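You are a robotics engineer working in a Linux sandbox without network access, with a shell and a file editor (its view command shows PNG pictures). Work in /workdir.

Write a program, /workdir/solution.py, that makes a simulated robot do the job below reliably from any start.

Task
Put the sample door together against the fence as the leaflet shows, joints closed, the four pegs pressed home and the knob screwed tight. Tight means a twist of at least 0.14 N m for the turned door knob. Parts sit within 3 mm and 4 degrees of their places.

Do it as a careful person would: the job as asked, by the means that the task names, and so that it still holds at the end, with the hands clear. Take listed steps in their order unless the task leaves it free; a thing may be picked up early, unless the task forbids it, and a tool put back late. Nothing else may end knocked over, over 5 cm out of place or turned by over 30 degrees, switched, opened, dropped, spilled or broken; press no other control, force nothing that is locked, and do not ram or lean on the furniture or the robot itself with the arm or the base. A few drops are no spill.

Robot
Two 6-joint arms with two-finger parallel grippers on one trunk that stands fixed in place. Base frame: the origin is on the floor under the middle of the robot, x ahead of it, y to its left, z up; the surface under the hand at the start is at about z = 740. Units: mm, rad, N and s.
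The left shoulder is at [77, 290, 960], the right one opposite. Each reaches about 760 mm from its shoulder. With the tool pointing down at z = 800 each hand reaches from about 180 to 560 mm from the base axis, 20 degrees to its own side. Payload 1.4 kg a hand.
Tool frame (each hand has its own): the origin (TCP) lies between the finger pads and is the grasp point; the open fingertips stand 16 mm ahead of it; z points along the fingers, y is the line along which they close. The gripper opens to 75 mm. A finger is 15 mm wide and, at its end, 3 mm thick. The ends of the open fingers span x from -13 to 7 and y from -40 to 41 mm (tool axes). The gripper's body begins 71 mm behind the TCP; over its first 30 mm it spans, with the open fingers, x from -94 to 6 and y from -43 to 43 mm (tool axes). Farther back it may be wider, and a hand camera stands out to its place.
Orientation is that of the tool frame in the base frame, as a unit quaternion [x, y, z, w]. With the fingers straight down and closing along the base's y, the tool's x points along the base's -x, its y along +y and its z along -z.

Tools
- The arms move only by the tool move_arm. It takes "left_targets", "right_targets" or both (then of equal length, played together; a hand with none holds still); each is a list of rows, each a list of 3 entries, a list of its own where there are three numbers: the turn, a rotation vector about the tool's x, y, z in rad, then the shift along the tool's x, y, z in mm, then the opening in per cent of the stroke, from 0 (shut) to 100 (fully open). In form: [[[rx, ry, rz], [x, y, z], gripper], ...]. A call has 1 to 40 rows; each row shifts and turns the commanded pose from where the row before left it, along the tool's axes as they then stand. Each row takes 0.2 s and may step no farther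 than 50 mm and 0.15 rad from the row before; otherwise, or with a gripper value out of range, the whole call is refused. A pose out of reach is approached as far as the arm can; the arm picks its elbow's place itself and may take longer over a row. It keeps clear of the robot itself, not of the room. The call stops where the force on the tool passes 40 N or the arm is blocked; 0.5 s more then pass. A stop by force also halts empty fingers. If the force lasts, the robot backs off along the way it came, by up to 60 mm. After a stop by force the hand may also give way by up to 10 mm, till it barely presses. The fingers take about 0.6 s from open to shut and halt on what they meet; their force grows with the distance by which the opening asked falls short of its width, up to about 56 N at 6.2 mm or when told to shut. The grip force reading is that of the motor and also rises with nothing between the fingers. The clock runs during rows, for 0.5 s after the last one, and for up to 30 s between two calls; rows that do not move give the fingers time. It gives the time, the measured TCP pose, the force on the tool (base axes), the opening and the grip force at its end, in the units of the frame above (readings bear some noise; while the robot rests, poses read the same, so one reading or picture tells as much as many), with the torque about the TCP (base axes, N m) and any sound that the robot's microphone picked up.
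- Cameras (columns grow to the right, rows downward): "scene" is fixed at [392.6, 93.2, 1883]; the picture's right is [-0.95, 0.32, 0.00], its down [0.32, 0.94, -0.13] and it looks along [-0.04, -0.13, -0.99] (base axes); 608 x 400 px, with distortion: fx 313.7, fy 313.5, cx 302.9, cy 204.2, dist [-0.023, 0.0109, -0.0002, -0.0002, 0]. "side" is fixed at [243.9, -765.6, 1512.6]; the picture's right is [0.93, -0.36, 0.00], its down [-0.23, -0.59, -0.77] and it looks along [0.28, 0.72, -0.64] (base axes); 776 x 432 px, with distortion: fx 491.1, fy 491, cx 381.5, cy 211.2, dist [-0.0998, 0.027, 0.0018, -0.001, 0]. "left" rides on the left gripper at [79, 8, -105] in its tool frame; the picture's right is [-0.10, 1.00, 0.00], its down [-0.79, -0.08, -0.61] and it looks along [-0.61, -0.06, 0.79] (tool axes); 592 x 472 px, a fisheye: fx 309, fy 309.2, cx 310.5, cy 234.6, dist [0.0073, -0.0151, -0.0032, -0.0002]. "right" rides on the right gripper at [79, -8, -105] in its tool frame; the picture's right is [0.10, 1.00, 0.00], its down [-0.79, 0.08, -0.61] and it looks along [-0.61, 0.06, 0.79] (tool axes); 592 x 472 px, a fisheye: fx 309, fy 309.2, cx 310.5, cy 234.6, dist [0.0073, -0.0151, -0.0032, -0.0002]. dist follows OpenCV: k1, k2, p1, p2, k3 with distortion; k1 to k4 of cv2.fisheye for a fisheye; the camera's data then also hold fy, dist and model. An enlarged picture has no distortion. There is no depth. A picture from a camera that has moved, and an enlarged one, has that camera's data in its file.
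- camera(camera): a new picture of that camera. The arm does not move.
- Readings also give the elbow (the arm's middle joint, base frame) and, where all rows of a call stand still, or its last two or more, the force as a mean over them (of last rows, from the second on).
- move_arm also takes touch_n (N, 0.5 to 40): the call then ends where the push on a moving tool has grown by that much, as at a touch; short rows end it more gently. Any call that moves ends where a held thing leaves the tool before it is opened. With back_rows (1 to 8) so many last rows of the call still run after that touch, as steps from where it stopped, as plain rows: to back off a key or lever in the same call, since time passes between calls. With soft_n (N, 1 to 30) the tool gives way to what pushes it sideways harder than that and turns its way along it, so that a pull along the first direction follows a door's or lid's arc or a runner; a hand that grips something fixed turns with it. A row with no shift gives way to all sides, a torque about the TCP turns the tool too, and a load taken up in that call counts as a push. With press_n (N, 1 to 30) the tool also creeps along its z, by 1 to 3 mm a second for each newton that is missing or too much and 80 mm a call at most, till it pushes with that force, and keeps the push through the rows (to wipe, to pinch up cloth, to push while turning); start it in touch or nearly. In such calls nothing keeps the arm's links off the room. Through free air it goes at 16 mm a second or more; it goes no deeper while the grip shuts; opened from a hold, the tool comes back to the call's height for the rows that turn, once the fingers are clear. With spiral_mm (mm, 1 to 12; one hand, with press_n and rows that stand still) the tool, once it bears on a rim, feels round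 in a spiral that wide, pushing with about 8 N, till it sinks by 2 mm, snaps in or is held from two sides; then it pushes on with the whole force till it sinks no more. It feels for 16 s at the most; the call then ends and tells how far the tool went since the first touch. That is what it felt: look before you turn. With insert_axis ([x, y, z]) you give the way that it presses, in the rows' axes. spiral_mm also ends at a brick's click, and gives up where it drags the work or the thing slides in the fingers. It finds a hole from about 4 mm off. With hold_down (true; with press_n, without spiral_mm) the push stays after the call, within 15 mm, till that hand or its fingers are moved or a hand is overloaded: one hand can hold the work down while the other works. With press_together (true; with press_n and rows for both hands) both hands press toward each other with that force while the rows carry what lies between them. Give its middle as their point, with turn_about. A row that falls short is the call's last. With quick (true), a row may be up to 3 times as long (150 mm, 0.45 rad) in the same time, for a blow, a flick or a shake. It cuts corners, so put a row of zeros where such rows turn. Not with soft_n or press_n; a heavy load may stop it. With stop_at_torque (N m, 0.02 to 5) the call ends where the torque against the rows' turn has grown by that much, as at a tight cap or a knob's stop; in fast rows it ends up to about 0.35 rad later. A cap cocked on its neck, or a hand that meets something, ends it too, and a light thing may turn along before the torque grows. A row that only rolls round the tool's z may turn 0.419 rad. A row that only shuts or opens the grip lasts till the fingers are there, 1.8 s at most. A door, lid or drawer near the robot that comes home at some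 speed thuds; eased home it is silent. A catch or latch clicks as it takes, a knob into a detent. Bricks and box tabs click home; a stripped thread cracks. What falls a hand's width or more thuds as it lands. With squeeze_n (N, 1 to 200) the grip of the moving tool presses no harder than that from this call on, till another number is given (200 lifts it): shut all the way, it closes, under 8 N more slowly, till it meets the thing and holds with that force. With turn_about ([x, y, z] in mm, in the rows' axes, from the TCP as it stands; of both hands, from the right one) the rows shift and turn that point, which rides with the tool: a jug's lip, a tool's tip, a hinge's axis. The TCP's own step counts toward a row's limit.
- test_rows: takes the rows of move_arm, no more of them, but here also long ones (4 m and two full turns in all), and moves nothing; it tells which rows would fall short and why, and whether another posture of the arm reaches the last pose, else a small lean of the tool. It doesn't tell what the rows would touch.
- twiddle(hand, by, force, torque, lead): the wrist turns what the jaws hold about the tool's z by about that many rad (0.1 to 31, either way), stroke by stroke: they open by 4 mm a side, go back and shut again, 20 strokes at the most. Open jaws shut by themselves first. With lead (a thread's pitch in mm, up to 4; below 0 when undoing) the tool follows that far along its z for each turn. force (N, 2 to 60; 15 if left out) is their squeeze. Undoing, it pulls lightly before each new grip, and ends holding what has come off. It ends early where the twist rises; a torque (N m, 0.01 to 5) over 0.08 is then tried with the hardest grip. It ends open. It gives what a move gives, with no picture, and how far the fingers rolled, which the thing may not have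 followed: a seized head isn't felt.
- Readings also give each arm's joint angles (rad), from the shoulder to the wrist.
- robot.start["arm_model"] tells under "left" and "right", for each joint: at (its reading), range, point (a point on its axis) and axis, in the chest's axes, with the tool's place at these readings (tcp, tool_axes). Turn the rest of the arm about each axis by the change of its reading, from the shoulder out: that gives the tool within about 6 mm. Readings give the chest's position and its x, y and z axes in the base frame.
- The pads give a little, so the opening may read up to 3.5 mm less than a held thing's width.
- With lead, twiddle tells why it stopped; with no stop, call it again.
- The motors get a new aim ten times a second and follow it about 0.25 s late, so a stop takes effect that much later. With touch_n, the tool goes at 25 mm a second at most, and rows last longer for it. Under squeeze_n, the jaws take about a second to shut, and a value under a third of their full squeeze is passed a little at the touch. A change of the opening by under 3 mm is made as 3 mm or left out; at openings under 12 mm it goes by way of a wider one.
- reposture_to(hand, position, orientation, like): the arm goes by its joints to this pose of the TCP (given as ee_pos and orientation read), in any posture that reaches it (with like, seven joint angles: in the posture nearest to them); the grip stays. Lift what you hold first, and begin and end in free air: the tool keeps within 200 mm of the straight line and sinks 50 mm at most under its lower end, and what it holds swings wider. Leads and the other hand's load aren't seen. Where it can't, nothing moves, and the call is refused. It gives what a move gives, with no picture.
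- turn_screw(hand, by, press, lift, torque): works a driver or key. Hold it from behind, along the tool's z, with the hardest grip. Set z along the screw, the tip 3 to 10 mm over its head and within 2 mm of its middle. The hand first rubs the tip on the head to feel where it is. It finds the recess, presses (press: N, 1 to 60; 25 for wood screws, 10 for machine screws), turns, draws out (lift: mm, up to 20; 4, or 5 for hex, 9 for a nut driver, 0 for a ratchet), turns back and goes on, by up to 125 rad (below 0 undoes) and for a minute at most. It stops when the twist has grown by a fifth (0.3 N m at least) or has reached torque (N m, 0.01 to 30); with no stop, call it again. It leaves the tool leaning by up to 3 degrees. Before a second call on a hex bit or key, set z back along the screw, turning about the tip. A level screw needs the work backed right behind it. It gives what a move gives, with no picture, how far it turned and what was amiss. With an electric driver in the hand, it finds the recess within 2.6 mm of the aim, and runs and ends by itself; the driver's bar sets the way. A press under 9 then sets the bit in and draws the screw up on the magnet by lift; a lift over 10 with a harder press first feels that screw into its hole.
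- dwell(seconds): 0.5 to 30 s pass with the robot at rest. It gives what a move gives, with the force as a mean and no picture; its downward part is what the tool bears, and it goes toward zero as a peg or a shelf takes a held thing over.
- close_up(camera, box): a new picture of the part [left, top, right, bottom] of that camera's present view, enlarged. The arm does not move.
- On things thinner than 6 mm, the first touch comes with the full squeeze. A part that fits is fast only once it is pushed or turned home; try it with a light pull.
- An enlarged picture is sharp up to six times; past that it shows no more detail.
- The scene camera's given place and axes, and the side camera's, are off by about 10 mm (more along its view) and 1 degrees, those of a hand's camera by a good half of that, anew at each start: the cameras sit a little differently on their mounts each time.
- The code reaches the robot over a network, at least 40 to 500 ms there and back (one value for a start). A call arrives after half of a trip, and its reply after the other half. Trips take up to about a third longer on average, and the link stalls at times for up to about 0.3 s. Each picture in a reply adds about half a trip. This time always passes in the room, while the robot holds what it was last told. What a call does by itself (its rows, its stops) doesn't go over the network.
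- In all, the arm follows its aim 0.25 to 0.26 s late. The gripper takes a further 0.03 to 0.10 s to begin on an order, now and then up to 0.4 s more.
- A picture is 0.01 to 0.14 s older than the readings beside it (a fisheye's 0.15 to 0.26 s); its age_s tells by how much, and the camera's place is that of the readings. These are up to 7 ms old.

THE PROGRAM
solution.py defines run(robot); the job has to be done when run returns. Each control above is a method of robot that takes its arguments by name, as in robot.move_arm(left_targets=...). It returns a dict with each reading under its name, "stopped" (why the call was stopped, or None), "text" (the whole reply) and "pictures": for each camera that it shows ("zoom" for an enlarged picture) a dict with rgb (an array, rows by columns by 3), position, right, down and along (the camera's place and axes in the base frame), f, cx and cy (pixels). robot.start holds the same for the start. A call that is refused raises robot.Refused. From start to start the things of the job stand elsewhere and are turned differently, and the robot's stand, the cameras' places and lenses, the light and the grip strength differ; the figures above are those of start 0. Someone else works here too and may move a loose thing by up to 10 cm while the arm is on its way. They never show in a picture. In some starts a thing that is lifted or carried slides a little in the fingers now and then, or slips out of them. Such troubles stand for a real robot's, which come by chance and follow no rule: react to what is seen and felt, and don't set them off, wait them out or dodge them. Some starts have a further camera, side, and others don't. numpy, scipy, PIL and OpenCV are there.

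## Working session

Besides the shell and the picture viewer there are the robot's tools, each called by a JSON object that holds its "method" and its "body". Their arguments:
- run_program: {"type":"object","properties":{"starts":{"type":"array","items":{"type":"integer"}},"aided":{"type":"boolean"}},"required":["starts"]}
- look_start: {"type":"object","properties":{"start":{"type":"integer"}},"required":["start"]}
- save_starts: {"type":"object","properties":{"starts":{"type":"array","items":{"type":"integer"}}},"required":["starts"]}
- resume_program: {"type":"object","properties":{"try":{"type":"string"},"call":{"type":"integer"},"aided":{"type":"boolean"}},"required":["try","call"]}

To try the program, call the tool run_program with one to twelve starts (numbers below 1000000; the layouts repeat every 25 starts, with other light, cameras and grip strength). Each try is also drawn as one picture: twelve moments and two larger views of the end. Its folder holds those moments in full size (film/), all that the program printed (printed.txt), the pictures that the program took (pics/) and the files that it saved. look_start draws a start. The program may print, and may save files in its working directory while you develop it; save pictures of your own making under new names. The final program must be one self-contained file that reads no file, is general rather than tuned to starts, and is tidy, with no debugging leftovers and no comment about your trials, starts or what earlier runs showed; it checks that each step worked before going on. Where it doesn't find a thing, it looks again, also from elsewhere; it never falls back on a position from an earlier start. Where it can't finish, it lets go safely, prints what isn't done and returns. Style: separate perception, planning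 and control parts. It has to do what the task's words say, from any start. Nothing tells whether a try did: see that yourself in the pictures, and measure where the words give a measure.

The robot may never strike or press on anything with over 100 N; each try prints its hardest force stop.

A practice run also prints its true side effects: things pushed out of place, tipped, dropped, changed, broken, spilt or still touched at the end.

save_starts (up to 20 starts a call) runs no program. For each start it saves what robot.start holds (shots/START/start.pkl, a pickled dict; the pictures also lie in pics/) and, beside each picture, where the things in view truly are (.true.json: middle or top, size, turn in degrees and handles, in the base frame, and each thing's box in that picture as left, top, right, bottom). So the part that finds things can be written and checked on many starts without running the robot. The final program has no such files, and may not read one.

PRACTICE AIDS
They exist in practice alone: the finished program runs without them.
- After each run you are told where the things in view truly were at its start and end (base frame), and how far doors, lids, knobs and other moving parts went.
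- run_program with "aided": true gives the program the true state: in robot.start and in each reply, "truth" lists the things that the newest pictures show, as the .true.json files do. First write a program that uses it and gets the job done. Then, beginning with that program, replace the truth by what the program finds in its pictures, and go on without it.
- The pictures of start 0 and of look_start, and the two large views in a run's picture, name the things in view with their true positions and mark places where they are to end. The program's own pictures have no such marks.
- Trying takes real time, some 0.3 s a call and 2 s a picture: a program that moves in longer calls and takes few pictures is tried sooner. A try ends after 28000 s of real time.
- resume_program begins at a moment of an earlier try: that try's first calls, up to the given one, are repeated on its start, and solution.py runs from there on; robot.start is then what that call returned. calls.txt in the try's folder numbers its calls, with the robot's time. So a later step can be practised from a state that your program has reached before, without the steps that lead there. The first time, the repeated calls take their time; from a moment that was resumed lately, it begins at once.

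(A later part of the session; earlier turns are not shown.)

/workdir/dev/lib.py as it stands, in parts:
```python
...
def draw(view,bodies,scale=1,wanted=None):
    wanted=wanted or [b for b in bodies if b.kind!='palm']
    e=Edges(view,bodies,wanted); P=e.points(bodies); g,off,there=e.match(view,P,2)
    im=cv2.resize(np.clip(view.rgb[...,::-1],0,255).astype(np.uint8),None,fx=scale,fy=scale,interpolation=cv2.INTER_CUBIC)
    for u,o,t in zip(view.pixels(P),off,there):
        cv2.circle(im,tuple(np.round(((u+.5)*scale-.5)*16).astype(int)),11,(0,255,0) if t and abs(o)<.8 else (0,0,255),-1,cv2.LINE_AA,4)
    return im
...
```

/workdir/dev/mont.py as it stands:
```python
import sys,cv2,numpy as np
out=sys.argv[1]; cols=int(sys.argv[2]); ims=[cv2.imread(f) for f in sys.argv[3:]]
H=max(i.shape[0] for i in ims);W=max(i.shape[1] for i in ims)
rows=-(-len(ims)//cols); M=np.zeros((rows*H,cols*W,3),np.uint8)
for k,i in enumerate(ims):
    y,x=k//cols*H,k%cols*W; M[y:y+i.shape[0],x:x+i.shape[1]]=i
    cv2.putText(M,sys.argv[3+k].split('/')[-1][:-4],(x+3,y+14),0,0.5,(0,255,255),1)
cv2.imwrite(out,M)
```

{"method": "run_program", "body": {"starts": [1,5,8,12,13,15,6], "aided": true}}

```text
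start 1: the program crashed; ended at 7 s after 3 calls; force stops 0; side effects: none; picture: runs/010_start1/film.png
truly, at the start (base frame, mm): tongued stile middle [344.0, -275.0, 771.0], turned 90.0 degrees; tenoned rail middle [500.0, -185.0, 766.0], turned -90.0 degrees; tenoned rail middle [500.0, -260.0, 766.0], turned -90.0 degrees; tongued board middle [288.0, 405.0, 755.0], turned 83.0 degrees; tongued board middle [424.0, 325.0, 766.0], turned -90.0 degrees; tongued board middle [498.0, 325.0, 766.0], turned -90.0 degrees; tongued board middle [572.0, 325.0, 766.0], turned -90.0 degrees; walnut peg middle [465.0, -355.0, 776.0], turned 0.0 degrees; walnut peg middle [503.0, -355.0, 776.0], turned 0.0 degrees; walnut peg middle [541.0, -355.0, 776.0], turned 0.0 degrees; walnut peg middle [579.0, -355.0, 776.0], turned 0.0 degrees; turned door knob middle [447.0, -310.0, 771.0], turned 170.0 degrees; sample door kit board middle [460.0, 20.0, 755.0], turned -90.0 degrees; grooved stile middle [572.0, 20.0, 766.0], turned -90.0 degrees
truly, at the end (base frame, mm): tongued stile middle [344.0, -275.0, 771.0], turned 90.0 degrees; tenoned rail middle [500.0, -185.0, 766.0], turned -90.0 degrees; tenoned rail middle [500.0, -260.0, 766.0], turned -90.0 degrees; tongued board middle [288.0, 405.0, 755.0], turned 83.0 degrees; tongued board middle [424.0, 325.0, 766.0], turned -90.0 degrees; tongued board middle [498.0, 325.0, 766.0], turned -90.0 degrees; tongued board middle [572.0, 325.0, 766.0], turned -90.0 degrees; walnut peg middle [465.0, -355.0, 776.0], turned 0.0 degrees; walnut peg middle [503.0, -355.0, 776.0], turned 0.0 degrees; walnut peg middle [541.0, -355.0, 776.0], turned 0.0 degrees; walnut peg middle [579.0, -355.0, 776.0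], turned 0.0 degrees; turned door knob middle [447.0, -310.0, 771.0], turned 170.0 degrees
Traceback (most recent call last):
  File "solution.py", line 11, in run
    p=e.pic('scene','scene'); T=e.log[-1]['truth']; k=[t for t in T if 'kit' in t['name']][0]['centre']
                                                      ~~~~~~~~~~~~~~~~~~~~~~~~~~~~~~~~~~~~^^^
IndexError: list index out of range

start 5: the program crashed; ended at 7 s after 3 calls; force stops 0; side effects: none; picture: runs/010_start5/film.png
truly, at the start (base frame, mm): tongued stile middle [344.0, -425.0, 771.0], turned 90.0 degrees; tenoned rail middle [500.0, -335.0, 766.0], turned -90.0 degrees; tenoned rail middle [604.0, -425.0, 766.0], turned 106.0 degrees; tongued board middle [314.0, 223.0, 766.0], turned -75.0 degrees; tongued board middle [424.0, 175.0, 766.0], turned -90.0 degrees; tongued board middle [490.0, 156.0, 766.0], turned -93.0 degrees; tongued board middle [572.0, 175.0, 766.0], turned -90.0 degrees; walnut peg middle [465.0, -505.0, 776.0], turned 0.0 degrees; walnut peg middle [503.0, -505.0, 776.0], turned 0.0 degrees; walnut peg middle [541.0, -505.0, 776.0], turned 0.0 degrees; walnut peg middle [579.0, -505.0, 776.0], turned 0.0 degrees; turned door knob middle [429.0, -444.0, 771.0], turned -123.0 degrees; sample door kit board middle [460.0, -130.0, 755.0], turned -90.0 degrees; grooved stile middle [572.0, -130.0, 766.0], turned -90.0 degrees
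truly, at the end (base frame, mm): tongued stile middle [344.0, -425.0, 771.0], turned 90.0 degrees; tenoned rail middle [500.0, -335.0, 766.0], turned -90.0 degrees; tenoned rail middle [604.0, -425.0, 766.0], turned 106.0 degrees; tongued board middle [314.0, 223.0, 766.0], turned -75.0 degrees; tongued board middle [424.0, 175.0, 766.0], turned -90.0 degrees; tongued board middle [490.0, 156.0, 766.0], turned -93.0 degrees; tongued board middle [572.0, 175.0, 766.0], turned -90.0 degrees; walnut peg middle [465.0, -505.0, 776.0], turned 0.0 degrees; walnut peg middle [503.0, -505.0, 776.0], turned 0.0 degrees; walnut peg middle [541.0, -505.0, 776.0], turned 0.0 degrees; walnut peg middle [579.0, -505.0, 776.0], turned 0.0 degrees; turned door knob middle [429.0, -444.0, 771.0], turned -123.0 degrees
Traceback (most recent call last):
  File "solution.py", line 11, in run
    p=e.pic('scene','scene'); T=e.log[-1]['truth']; k=[t for t in T if 'kit' in t['name']][0]['centre']
                                                      ~~~~~~~~~~~~~~~~~~~~~~~~~~~~~~~~~~~~^^^
IndexError: list index out of range

start 8: the program crashed; ended at 7 s after 3 calls; force stops 0; side effects: none; picture: runs/010_start8/film.png
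truly, at the start (base frame, mm): tongued stile middle [394.0, -375.0, 771.0], turned 90.0 degrees; tenoned rail middle [550.0, -285.0, 766.0], turned -90.0 degrees; tenoned rail middle [550.0, -360.0, 766.0], turned -90.0 degrees; tongued board middle [352.0, -65.0, 763.0], turned -73.0 degrees; tongued board middle [474.0, 225.0, 766.0], turned -90.0 degrees; tongued board middle [548.0, 225.0, 766.0], turned -90.0 degrees; tongued board middle [622.0, 225.0, 766.0], turned -90.0 degrees; walnut peg middle [515.0, -455.0, 776.0], turned 0.0 degrees; walnut peg middle [553.0, -455.0, 776.0], turned 0.0 degrees; walnut peg middle [591.0, -455.0, 776.0], turned 0.0 degrees; walnut peg middle [629.0, -455.0, 776.0], turned 0.0 degrees; turned door knob middle [472.0, -463.0, 771.0], turned 116.0 degrees; sample door kit board middle [510.0, -80.0, 755.0], turned -90.0 degrees; grooved stile middle [622.0, -80.0, 766.0], turned -90.0 degrees
truly, at the end (base frame, mm): tongued stile middle [394.0, -375.0, 771.0], turned 90.0 degrees; tenoned rail middle [550.0, -285.0, 766.0], turned -90.0 degrees; tenoned rail middle [550.0, -360.0, 766.0], turned -90.0 degrees; tongued board middle [352.0, -65.0, 763.0], turned -73.0 degrees; tongued board middle [474.0, 225.0, 766.0], turned -90.0 degrees; tongued board middle [548.0, 225.0, 766.0], turned -90.0 degrees; tongued board middle [622.0, 225.0, 766.0], turned -90.0 degrees; walnut peg middle [515.0, -455.0, 776.0], turned 0.0 degrees; walnut peg middle [553.0, -455.0, 776.0], turned 0.0 degrees; walnut peg middle [591.0, -455.0, 776.0], turned 0.0 degrees; walnut peg middle [629.0, -455.0, 776.0], turned 0.0 degrees; turned door knob middle [472.0, -463.0, 771.0], turned 116.0 degrees
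Traceback (most recent call last):
  File "solution.py", line 11, in run
    p=e.pic('scene','scene'); T=e.log[-1]['truth']; k=[t for t in T if 'kit' in t['name']][0]['centre']
                                                      ~~~~~~~~~~~~~~~~~~~~~~~~~~~~~~~~~~~~^^^
IndexError: list index out of range

start 12: the program crashed; ended at 6 s after 3 calls; force stops 0; side effects: none; picture: runs/010_start12/film.png
truly, at the start (base frame, mm): tongued stile middle [348.0, -283.0, 767.0], turned -79.0 degrees; tenoned rail middle [550.0, -135.0, 766.0], turned -90.0 degrees; tenoned rail middle [550.0, -210.0, 766.0], turned -90.0 degrees; tongued board middle [400.0, 375.0, 766.0], turned -90.0 degrees; tongued board middle [453.0, 413.0, 766.0], turned -90.0 degrees; tongued board middle [548.0, 375.0, 766.0], turned -90.0 degrees; tongued board middle [622.0, 375.0, 766.0], turned -90.0 degrees; walnut peg middle [515.0, -305.0, 776.0], turned 0.0 degrees; walnut peg middle [553.0, -305.0, 776.0], turned 0.0 degrees; walnut peg middle [591.0, -305.0, 776.0], turned 0.0 degrees; walnut peg middle [629.0, -305.0, 776.0], turned 0.0 degrees; turned door knob middle [483.0, -267.0, 771.0], turned -60.0 degrees; sample door kit board middle [510.0, 70.0, 755.0], turned -90.0 degrees; grooved stile middle [622.0, 70.0, 766.0], turned -90.0 degrees
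truly, at the end (base frame, mm): tongued stile middle [348.0, -283.0, 767.0], turned -79.0 degrees; tenoned rail middle [550.0, -135.0, 766.0], turned -90.0 degrees; tenoned rail middle [550.0, -210.0, 766.0], turned -90.0 degrees; tongued board middle [400.0, 375.0, 766.0], turned -90.0 degrees; tongued board middle [453.0, 413.0, 766.0], turned -90.0 degrees; tongued board middle [548.0, 375.0, 766.0], turned -90.0 degrees; tongued board middle [622.0, 375.0, 766.0], turned -90.0 degrees; walnut peg middle [515.0, -305.0, 776.0], turned 0.0 degrees; walnut peg middle [553.0, -305.0, 776.0], turned 0.0 degrees; walnut peg middle [591.0, -305.0, 776.0], turned 0.0 degrees; walnut peg middle [629.0, -305.0, 776.0], turned 0.0 degrees; turned door knob middle [483.0, -267.0, 771.0], turned -60.0 degrees
Traceback (most recent call last):
  File "solution.py", line 11, in run
    p=e.pic('scene','scene'); T=e.log[-1]['truth']; k=[t for t in T if 'kit' in t['name']][0]['centre']
                                                      ~~~~~~~~~~~~~~~~~~~~~~~~~~~~~~~~~~~~^^^
IndexError: list index out of range

start 13: the program crashed; ended at 6 s after 3 calls; force stops 0; side effects: none; picture: runs/010_start13/film.png
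truly, at the start (base frame, mm): tongued stile middle [320.0, -318.0, 771.0], turned -99.0 degrees; tenoned rail middle [500.0, -185.0, 766.0], turned -90.0 degrees; tenoned rail middle [561.0, -282.0, 766.0], turned -72.0 degrees; tongued board middle [309.0, 417.0, 765.0], turned -120.0 degrees; tongued board middle [424.0, 325.0, 766.0], turned -90.0 degrees; tongued board middle [498.0, 325.0, 766.0], turned -90.0 degrees; tongued board middle [572.0, 325.0, 766.0], turned -90.0 degrees; walnut peg middle [465.0, -355.0, 776.0], turned 0.0 degrees; walnut peg middle [503.0, -355.0, 776.0], turned 0.0 degrees; walnut peg middle [541.0, -355.0, 776.0], turned 0.0 degrees; walnut peg middle [579.0, -355.0, 776.0], turned 0.0 degrees; turned door knob middle [410.0, -364.0, 771.0], turned 155.0 degrees; sample door kit board middle [460.0, 20.0, 755.0], turned -90.0 degrees; grooved stile middle [572.0, 20.0, 766.0], turned -90.0 degrees
truly, at the end (base frame, mm): tongued stile middle [320.0, -318.0, 771.0], turned -99.0 degrees; tenoned rail middle [500.0, -185.0, 766.0], turned -90.0 degrees; tenoned rail middle [561.0, -282.0, 766.0], turned -72.0 degrees; tongued board middle [309.0, 417.0, 765.0], turned -120.0 degrees; tongued board middle [424.0, 325.0, 766.0], turned -90.0 degrees; tongued board middle [498.0, 325.0, 766.0], turned -90.0 degrees; tongued board middle [572.0, 325.0, 766.0], turned -90.0 degrees; walnut peg middle [465.0, -355.0, 776.0], turned 0.0 degrees; walnut peg middle [503.0, -355.0, 776.0], turned 0.0 degrees; walnut peg middle [541.0, -355.0, 776.0], turned 0.0 degrees; walnut peg middle [579.0, -355.0, 776.0], turned 0.0 degrees; turned door knob middle [410.0, -364.0, 771.0], turned 155.0 degrees
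Traceback (most recent call last):
  File "solution.py", line 11, in run
    p=e.pic('scene','scene'); T=e.log[-1]['truth']; k=[t for t in T if 'kit' in t['name']][0]['centre']
                                                      ~~~~~~~~~~~~~~~~~~~~~~~~~~~~~~~~~~~~^^^
IndexError: list index out of range

start 15: the program crashed; ended at 6 s after 3 calls; force stops 0; side effects: none; picture: runs/010_start15/film.png
truly, at the start (base frame, mm): tongued stile middle [394.0, -275.0, 771.0], turned 90.0 degrees; tenoned rail middle [550.0, -185.0, 766.0], turned -90.0 degrees; tenoned rail middle [550.0, -260.0, 766.0], turned -90.0 degrees; tongued board middle [333.0, 236.0, 749.0], turned -91.0 degrees; tongued board middle [474.0, 325.0, 766.0], turned -90.0 degrees; tongued board middle [548.0, 325.0, 766.0], turned -90.0 degrees; tongued board middle [622.0, 325.0, 766.0], turned -90.0 degrees; walnut peg middle [515.0, -355.0, 776.0], turned 0.0 degrees; walnut peg middle [553.0, -355.0, 776.0], turned 0.0 degrees; walnut peg middle [591.0, -355.0, 776.0], turned 0.0 degrees; walnut peg middle [629.0, -355.0, 776.0], turned 0.0 degrees; turned door knob middle [460.0, -364.0, 771.0], turned -177.0 degrees; sample door kit board middle [510.0, 20.0, 755.0], turned -90.0 degrees; grooved stile middle [622.0, 20.0, 766.0], turned -90.0 degrees
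truly, at the end (base frame, mm): tongued stile middle [394.0, -275.0, 771.0], turned 90.0 degrees; tenoned rail middle [550.0, -185.0, 766.0], turned -90.0 degrees; tenoned rail middle [550.0, -260.0, 766.0], turned -90.0 degrees; tongued board middle [333.0, 236.0, 749.0], turned -91.0 degrees; tongued board middle [474.0, 325.0, 766.0], turned -90.0 degrees; tongued board middle [548.0, 325.0, 766.0], turned -90.0 degrees; tongued board middle [622.0, 325.0, 766.0], turned -90.0 degrees; walnut peg middle [515.0, -355.0, 776.0], turned 0.0 degrees; walnut peg middle [553.0, -355.0, 776.0], turned 0.0 degrees; walnut peg middle [591.0, -355.0, 776.0], turned 0.0 degrees; walnut peg middle [629.0, -355.0, 776.0], turned 0.0 degrees; turned door knob middle [460.0, -364.0, 771.0], turned -177.0 degrees
Traceback (most recent call last):
  File "solution.py", line 11, in run
    p=e.pic('scene','scene'); T=e.log[-1]['truth']; k=[t for t in T if 'kit' in t['name']][0]['centre']
                                                      ~~~~~~~~~~~~~~~~~~~~~~~~~~~~~~~~~~~~^^^
IndexError: list index out of range

start 6: the program crashed; ended at 6 s after 3 calls; force stops 0; side effects: none; picture: runs/010_start6/film.png
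truly, at the start (base frame, mm): tongued stile middle [344.0, -325.0, 771.0], turned 90.0 degrees; tenoned rail middle [500.0, -235.0, 766.0], turned -90.0 degrees; tenoned rail middle [500.0, -310.0, 766.0], turned -90.0 degrees; tongued board middle [354.0, 177.0, 766.0], turned -96.0 degrees; tongued board middle [424.0, 275.0, 766.0], turned -90.0 degrees; tongued board middle [498.0, 275.0, 766.0], turned -90.0 degrees; tongued board middle [572.0, 275.0, 766.0], turned -90.0 degrees; walnut peg middle [465.0, -405.0, 776.0], turned 0.0 degrees; walnut peg middle [503.0, -405.0, 776.0], turned 0.0 degrees; walnut peg middle [541.0, -405.0, 776.0], turned 0.0 degrees; walnut peg middle [579.0, -405.0, 776.0], turned 0.0 degrees; turned door knob middle [422.0, -364.0, 771.0], turned -117.0 degrees; sample door kit board middle [460.0, -30.0, 755.0], turned -90.0 degrees; grooved stile middle [572.0, -30.0, 766.0], turned -90.0 degrees
truly, at the end (base frame, mm): tongued stile middle [344.0, -325.0, 771.0], turned 90.0 degrees; tenoned rail middle [500.0, -235.0, 766.0], turned -90.0 degrees; tenoned rail middle [500.0, -310.0, 766.0], turned -90.0 degrees; tongued board middle [354.0, 177.0, 766.0], turned -96.0 degrees; tongued board middle [424.0, 275.0, 766.0], turned -90.0 degrees; tongued board middle [498.0, 275.0, 766.0], turned -90.0 degrees; tongued board middle [572.0, 275.0, 766.0], turned -90.0 degrees; walnut peg middle [465.0, -405.0, 776.0], turned 0.0 degrees; walnut peg middle [503.0, -405.0, 776.0], turned 0.0 degrees; walnut peg middle [541.0, -405.0, 776.0], turned 0.0 degrees; walnut peg middle [579.0, -405.0, 776.0], turned 0.0 degrees; turned door knob middle [422.0, -364.0, 771.0], turned -117.0 degrees
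Traceback (most recent call last):
  File "solution.py", line 11, in run
    p=e.pic('scene','scene'); T=e.log[-1]['truth']; k=[t for t in T if 'kit' in t['name']][0]['centre']
                                                      ~~~~~~~~~~~~~~~~~~~~~~~~~~~~~~~~~~~~^^^
IndexError: list index out of range
```

```bash
cd /workdir; sed -i "s/T=e.log\[-1\]\['truth'\]/T=robot.start['truth']/" solution.py; rm -rf runs/010_*
```

```text
(no output)
```

{"method": "run_program", "body": {"starts": [12], "aided": true}}

```text
start 12: the program ran to its end; ended at 32 s after 20 calls; force stops 0; side effects: none; picture: runs/011_start12/film.png
truly, at the start (base frame, mm): tongued stile middle [348.0, -283.0, 767.0], turned -79.0 degrees; tenoned rail middle [550.0, -135.0, 766.0], turned -90.0 degrees; tenoned rail middle [550.0, -210.0, 766.0], turned -90.0 degrees; tongued board middle [400.0, 375.0, 766.0], turned -90.0 degrees; tongued board middle [453.0, 413.0, 766.0], turned -90.0 degrees; tongued board middle [548.0, 375.0, 766.0], turned -90.0 degrees; tongued board middle [622.0, 375.0, 766.0], turned -90.0 degrees; walnut peg middle [515.0, -305.0, 776.0], turned 0.0 degrees; walnut peg middle [553.0, -305.0, 776.0], turned 0.0 degrees; walnut peg middle [591.0, -305.0, 776.0], turned 0.0 degrees; walnut peg middle [629.0, -305.0, 776.0], turned 0.0 degrees; turned door knob middle [483.0, -267.0, 771.0], turned -60.0 degrees; sample door kit board middle [510.0, 70.0, 755.0], turned -90.0 degrees; grooved stile middle [622.0, 70.0, 766.0], turned -90.0 degrees
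truly, at the end (base frame, mm): tongued stile middle [348.0, -283.0, 767.0], turned -79.0 degrees; tenoned rail middle [550.0, -135.0, 766.0], turned -90.0 degrees; tenoned rail middle [550.0, -210.0, 766.0], turned -90.0 degrees; tongued board middle [400.0, 375.0, 766.0], turned -90.0 degrees; tongued board middle [453.0, 413.0, 766.0], turned -90.0 degrees; tongued board middle [548.0, 375.0, 766.0], turned -90.0 degrees; tongued board middle [622.0, 375.0, 766.0], turned -90.0 degrees; walnut peg middle [515.0, -305.0, 776.0], turned 0.0 degrees; walnut peg middle [553.0, -305.0, 776.0], turned 0.0 degrees; walnut peg middle [591.0, -305.0, 776.0], turned 0.0 degrees; walnut peg middle [629.0, -305.0, 776.0], turned 0.0 degrees; turned door knob middle [483.0, -267.0, 771.0], turned -60.0 degrees
```

{"method": "run_program", "body": {"starts": [1,5,8,13,15,6], "aided": true}}

```text
start 1: the program ran to its end; ended at 39 s after 20 calls; force stops 0; side effects: none; picture: runs/012_start1/film.png
truly, at the start (base frame, mm): tongued stile middle [344.0, -275.0, 771.0], turned 90.0 degrees; tenoned rail middle [500.0, -185.0, 766.0], turned -90.0 degrees; tenoned rail middle [500.0, -260.0, 766.0], turned -90.0 degrees; tongued board middle [288.0, 405.0, 755.0], turned 83.0 degrees; tongued board middle [424.0, 325.0, 766.0], turned -90.0 degrees; tongued board middle [498.0, 325.0, 766.0], turned -90.0 degrees; tongued board middle [572.0, 325.0, 766.0], turned -90.0 degrees; walnut peg middle [465.0, -355.0, 776.0], turned 0.0 degrees; walnut peg middle [503.0, -355.0, 776.0], turned 0.0 degrees; walnut peg middle [541.0, -355.0, 776.0], turned 0.0 degrees; walnut peg middle [579.0, -355.0, 776.0], turned 0.0 degrees; turned door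 knob middle [447.0, -310.0, 771.0], turned 170.0 degrees; sample door kit board middle [460.0, 20.0, 755.0], turned -90.0 degrees; grooved stile middle [572.0, 20.0, 766.0], turned -90.0 degrees
truly, at the end (base frame, mm): tongued stile middle [344.0, -275.0, 771.0], turned 90.0 degrees; tenoned rail middle [500.0, -185.0, 766.0], turned -90.0 degrees; tenoned rail middle [500.0, -260.0, 766.0], turned -90.0 degrees; tongued board middle [288.0, 405.0, 755.0], turned 83.0 degrees; tongued board middle [424.0, 325.0, 766.0], turned -90.0 degrees; tongued board middle [498.0, 325.0, 766.0], turned -90.0 degrees; tongued board middle [572.0, 325.0, 766.0], turned -90.0 degrees; walnut peg middle [465.0, -355.0, 776.0], turned 0.0 degrees; walnut peg middle [503.0, -355.0, 776.0], turned 0.0 degrees; walnut peg middle [541.0, -355.0, 776.0], turned 0.0 degrees; walnut peg middle [579.0, -355.0, 776.0], turned 0.0 degrees; turned door knob middle [447.0, -310.0, 771.0], turned 170.0 degrees

start 5: the program ran to its end; ended at 39 s after 22 calls; force stops 0; side effects: none; picture: runs/012_start5/film.png
truly, at the start (base frame, mm): tongued stile middle [344.0, -425.0, 771.0], turned 90.0 degrees; tenoned rail middle [500.0, -335.0, 766.0], turned -90.0 degrees; tenoned rail middle [604.0, -425.0, 766.0], turned 106.0 degrees; tongued board middle [314.0, 223.0, 766.0], turned -75.0 degrees; tongued board middle [424.0, 175.0, 766.0], turned -90.0 degrees; tongued board middle [490.0, 156.0, 766.0], turned -93.0 degrees; tongued board middle [572.0, 175.0, 766.0], turned -90.0 degrees; walnut peg middle [465.0, -505.0, 776.0], turned 0.0 degrees; walnut peg middle [503.0, -505.0, 776.0], turned 0.0 degrees; walnut peg middle [541.0, -505.0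, 776.0], turned 0.0 degrees; walnut peg middle [579.0, -505.0, 776.0], turned 0.0 degrees; turned door knob middle [429.0, -444.0, 771.0], turned -123.0 degrees; sample door kit board middle [460.0, -130.0, 755.0], turned -90.0 degrees; grooved stile middle [572.0, -130.0, 766.0], turned -90.0 degrees
truly, at the end (base frame, mm): tongued stile middle [344.0, -425.0, 771.0], turned 90.0 degrees; tenoned rail middle [500.0, -335.0, 766.0], turned -90.0 degrees; tenoned rail middle [604.0, -425.0, 766.0], turned 106.0 degrees; tongued board middle [314.0, 223.0, 766.0], turned -75.0 degrees; tongued board middle [424.0, 175.0, 766.0], turned -90.0 degrees; tongued board middle [490.0, 156.0, 766.0], turned -93.0 degrees; tongued board middle [572.0, 175.0, 766.0], turned -90.0 degrees; walnut peg middle [465.0, -505.0, 776.0], turned 0.0 degrees; walnut peg middle [503.0, -505.0, 776.0], turned 0.0 degrees; walnut peg middle [541.0, -505.0, 776.0], turned 0.0 degrees; walnut peg middle [579.0, -505.0, 776.0], turned 0.0 degrees; turned door knob middle [429.0, -444.0, 771.0], turned -123.0 degrees

start 8: the program ran to its end; ended at 37 s after 20 calls; force stops 0; side effects: none; picture: runs/012_start8/film.png
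truly, at the start (base frame, mm): tongued stile middle [394.0, -375.0, 771.0], turned 90.0 degrees; tenoned rail middle [550.0, -285.0, 766.0], turned -90.0 degrees; tenoned rail middle [550.0, -360.0, 766.0], turned -90.0 degrees; tongued board middle [352.0, -65.0, 763.0], turned -73.0 degrees; tongued board middle [474.0, 225.0, 766.0], turned -90.0 degrees; tongued board middle [548.0, 225.0, 766.0], turned -90.0 degrees; tongued board middle [622.0, 225.0, 766.0], turned -90.0 degrees; walnut peg middle [515.0, -455.0, 776.0], turned 0.0 degrees; walnut peg middle [553.0, -455.0, 776.0], turned 0.0 degrees; walnut peg middle [591.0, -455.0, 776.0], turned 0.0 degrees; walnut peg middle [629.0, -455.0, 776.0], turned 0.0 degrees; turned door knob middle [472.0, -463.0, 771.0], turned 116.0 degrees; sample door kit board middle [510.0, -80.0, 755.0], turned -90.0 degrees; grooved stile middle [622.0, -80.0, 766.0], turned -90.0 degrees
truly, at the end (base frame, mm): tongued stile middle [394.0, -375.0, 771.0], turned 90.0 degrees; tenoned rail middle [550.0, -285.0, 766.0], turned -90.0 degrees; tenoned rail middle [550.0, -360.0, 766.0], turned -90.0 degrees; tongued board middle [352.0, -65.0, 763.0], turned -73.0 degrees; tongued board middle [474.0, 225.0, 766.0], turned -90.0 degrees; tongued board middle [548.0, 225.0, 766.0], turned -90.0 degrees; tongued board middle [622.0, 225.0, 766.0], turned -90.0 degrees; walnut peg middle [515.0, -455.0, 776.0], turned 0.0 degrees; walnut peg middle [553.0, -455.0, 776.0], turned 0.0 degrees; walnut peg middle [591.0, -455.0, 776.0], turned 0.0 degrees; walnut peg middle [629.0, -455.0, 776.0], turned 0.0 degrees; turned door knob middle [472.0, -463.0, 771.0], turned 116.0 degrees

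start 13: the program ran to its end; ended at 33 s after 20 calls; force stops 0; side effects: none; picture: runs/012_start13/film.png
truly, at the start (base frame, mm): tongued stile middle [320.0, -318.0, 771.0], turned -99.0 degrees; tenoned rail middle [500.0, -185.0, 766.0], turned -90.0 degrees; tenoned rail middle [561.0, -282.0, 766.0], turned -72.0 degrees; tongued board middle [309.0, 417.0, 765.0], turned -120.0 degrees; tongued board middle [424.0, 325.0, 766.0], turned -90.0 degrees; tongued board middle [498.0, 325.0, 766.0], turned -90.0 degrees; tongued board middle [572.0, 325.0, 766.0], turned -90.0 degrees; walnut peg middle [465.0, -355.0, 776.0], turned 0.0 degrees; walnut peg middle [503.0, -355.0, 776.0], turned 0.0 degrees; walnut peg middle [541.0, -355.0, 776.0], turned 0.0 degrees; walnut peg middle [579.0, -355.0, 776.0], turned 0.0 degrees; turned door knob middle [410.0, -364.0, 771.0], turned 155.0 degrees; sample door kit board middle [460.0, 20.0, 755.0], turned -90.0 degrees; grooved stile middle [572.0, 20.0, 766.0], turned -90.0 degrees
truly, at the end (base frame, mm): tongued stile middle [320.0, -318.0, 771.0], turned -99.0 degrees; tenoned rail middle [500.0, -185.0, 766.0], turned -90.0 degrees; tenoned rail middle [561.0, -282.0, 766.0], turned -72.0 degrees; tongued board middle [309.0, 417.0, 765.0], turned -120.0 degrees; tongued board middle [424.0, 325.0, 766.0], turned -90.0 degrees; tongued board middle [498.0, 325.0, 766.0], turned -90.0 degrees; tongued board middle [572.0, 325.0, 766.0], turned -90.0 degrees; walnut peg middle [465.0, -355.0, 776.0], turned 0.0 degrees; walnut peg middle [503.0, -355.0, 776.0], turned 0.0 degrees; walnut peg middle [541.0, -355.0, 776.0], turned 0.0 degrees; walnut peg middle [579.0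, -355.0, 776.0], turned 0.0 degrees; turned door knob middle [410.0, -364.0, 771.0], turned 155.0 degrees

start 15: the program ran to its end; ended at 35 s after 20 calls; force stops 0; side effects: none; picture: runs/012_start15/film.png
truly, at the start (base frame, mm): tongued stile middle [394.0, -275.0, 771.0], turned 90.0 degrees; tenoned rail middle [550.0, -185.0, 766.0], turned -90.0 degrees; tenoned rail middle [550.0, -260.0, 766.0], turned -90.0 degrees; tongued board middle [333.0, 236.0, 749.0], turned -91.0 degrees; tongued board middle [474.0, 325.0, 766.0], turned -90.0 degrees; tongued board middle [548.0, 325.0, 766.0], turned -90.0 degrees; tongued board middle [622.0, 325.0, 766.0], turned -90.0 degrees; walnut peg middle [515.0, -355.0, 776.0], turned 0.0 degrees; walnut peg middle [553.0, -355.0, 776.0], turned 0.0 degrees; walnut peg middle [591.0, -355.0, 776.0], turned 0.0 degrees; walnut peg middle [629.0, -355.0, 776.0], turned 0.0 degrees; turned door knob middle [460.0, -364.0, 771.0], turned -177.0 degrees; sample door kit board middle [510.0, 20.0, 755.0], turned -90.0 degrees; grooved stile middle [622.0, 20.0, 766.0], turned -90.0 degrees
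truly, at the end (base frame, mm): tongued stile middle [394.0, -275.0, 771.0], turned 90.0 degrees; tenoned rail middle [550.0, -185.0, 766.0], turned -90.0 degrees; tenoned rail middle [550.0, -260.0, 766.0], turned -90.0 degrees; tongued board middle [333.0, 236.0, 749.0], turned -91.0 degrees; tongued board middle [474.0, 325.0, 766.0], turned -90.0 degrees; tongued board middle [548.0, 325.0, 766.0], turned -90.0 degrees; tongued board middle [622.0, 325.0, 766.0], turned -90.0 degrees; walnut peg middle [515.0, -355.0, 776.0], turned 0.0 degrees; walnut peg middle [553.0, -355.0, 776.0], turned 0.0 degrees; walnut peg middle [591.0, -355.0, 776.0], turned 0.0 degrees; walnut peg middle [629.0, -355.0, 776.0], turned 0.0 degrees; turned door knob middle [460.0, -364.0, 771.0], turned -177.0 degrees

start 6: the program ran to its end; ended at 33 s after 20 calls; force stops 0; side effects: none; picture: runs/012_start6/film.png
truly, at the start (base frame, mm): tongued stile middle [344.0, -325.0, 771.0], turned 90.0 degrees; tenoned rail middle [500.0, -235.0, 766.0], turned -90.0 degrees; tenoned rail middle [500.0, -310.0, 766.0], turned -90.0 degrees; tongued board middle [354.0, 177.0, 766.0], turned -96.0 degrees; tongued board middle [424.0, 275.0, 766.0], turned -90.0 degrees; tongued board middle [498.0, 275.0, 766.0], turned -90.0 degrees; tongued board middle [572.0, 275.0, 766.0], turned -90.0 degrees; walnut peg middle [465.0, -405.0, 776.0], turned 0.0 degrees; walnut peg middle [503.0, -405.0, 776.0], turned 0.0 degrees; walnut peg middle [541.0, -405.0, 776.0], turned 0.0 degrees; walnut peg middle [579.0, -405.0, 776.0], turned 0.0 degrees; turned door knob middle [422.0, -364.0, 771.0], turned -117.0 degrees; sample door kit board middle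 [460.0, -30.0, 755.0], turned -90.0 degrees; grooved stile middle [572.0, -30.0, 766.0], turned -90.0 degrees
truly, at the end (base frame, mm): tongued stile middle [344.0, -325.0, 771.0], turned 90.0 degrees; tenoned rail middle [500.0, -235.0, 766.0], turned -90.0 degrees; tenoned rail middle [500.0, -310.0, 766.0], turned -90.0 degrees; tongued board middle [354.0, 177.0, 766.0], turned -96.0 degrees; tongued board middle [424.0, 275.0, 766.0], turned -90.0 degrees; tongued board middle [498.0, 275.0, 766.0], turned -90.0 degrees; tongued board middle [572.0, 275.0, 766.0], turned -90.0 degrees; walnut peg middle [465.0, -405.0, 776.0], turned 0.0 degrees; walnut peg middle [503.0, -405.0, 776.0], turned 0.0 degrees; walnut peg middle [541.0, -405.0, 776.0], turned 0.0 degrees; walnut peg middle [579.0, -405.0, 776.0], turned 0.0 degrees; turned door knob middle [422.0, -364.0, 771.0], turned -117.0 degrees
```

```bash
cd /workdir; ls runs; python3 dev/mont.py /tmp/m1.png 3 runs/011_start12/{scene,zoom0,zoom2,mid_left}.png runs/011_start12/part0.png runs/012_start1/part3.png
```

```text
002_start1
004_start0
005_start11
006_start11
007_start11
007_start36
008_start11
009_start11
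011_start12
012_start1
012_start13
012_start15
012_start5
012_start6
012_start8
```

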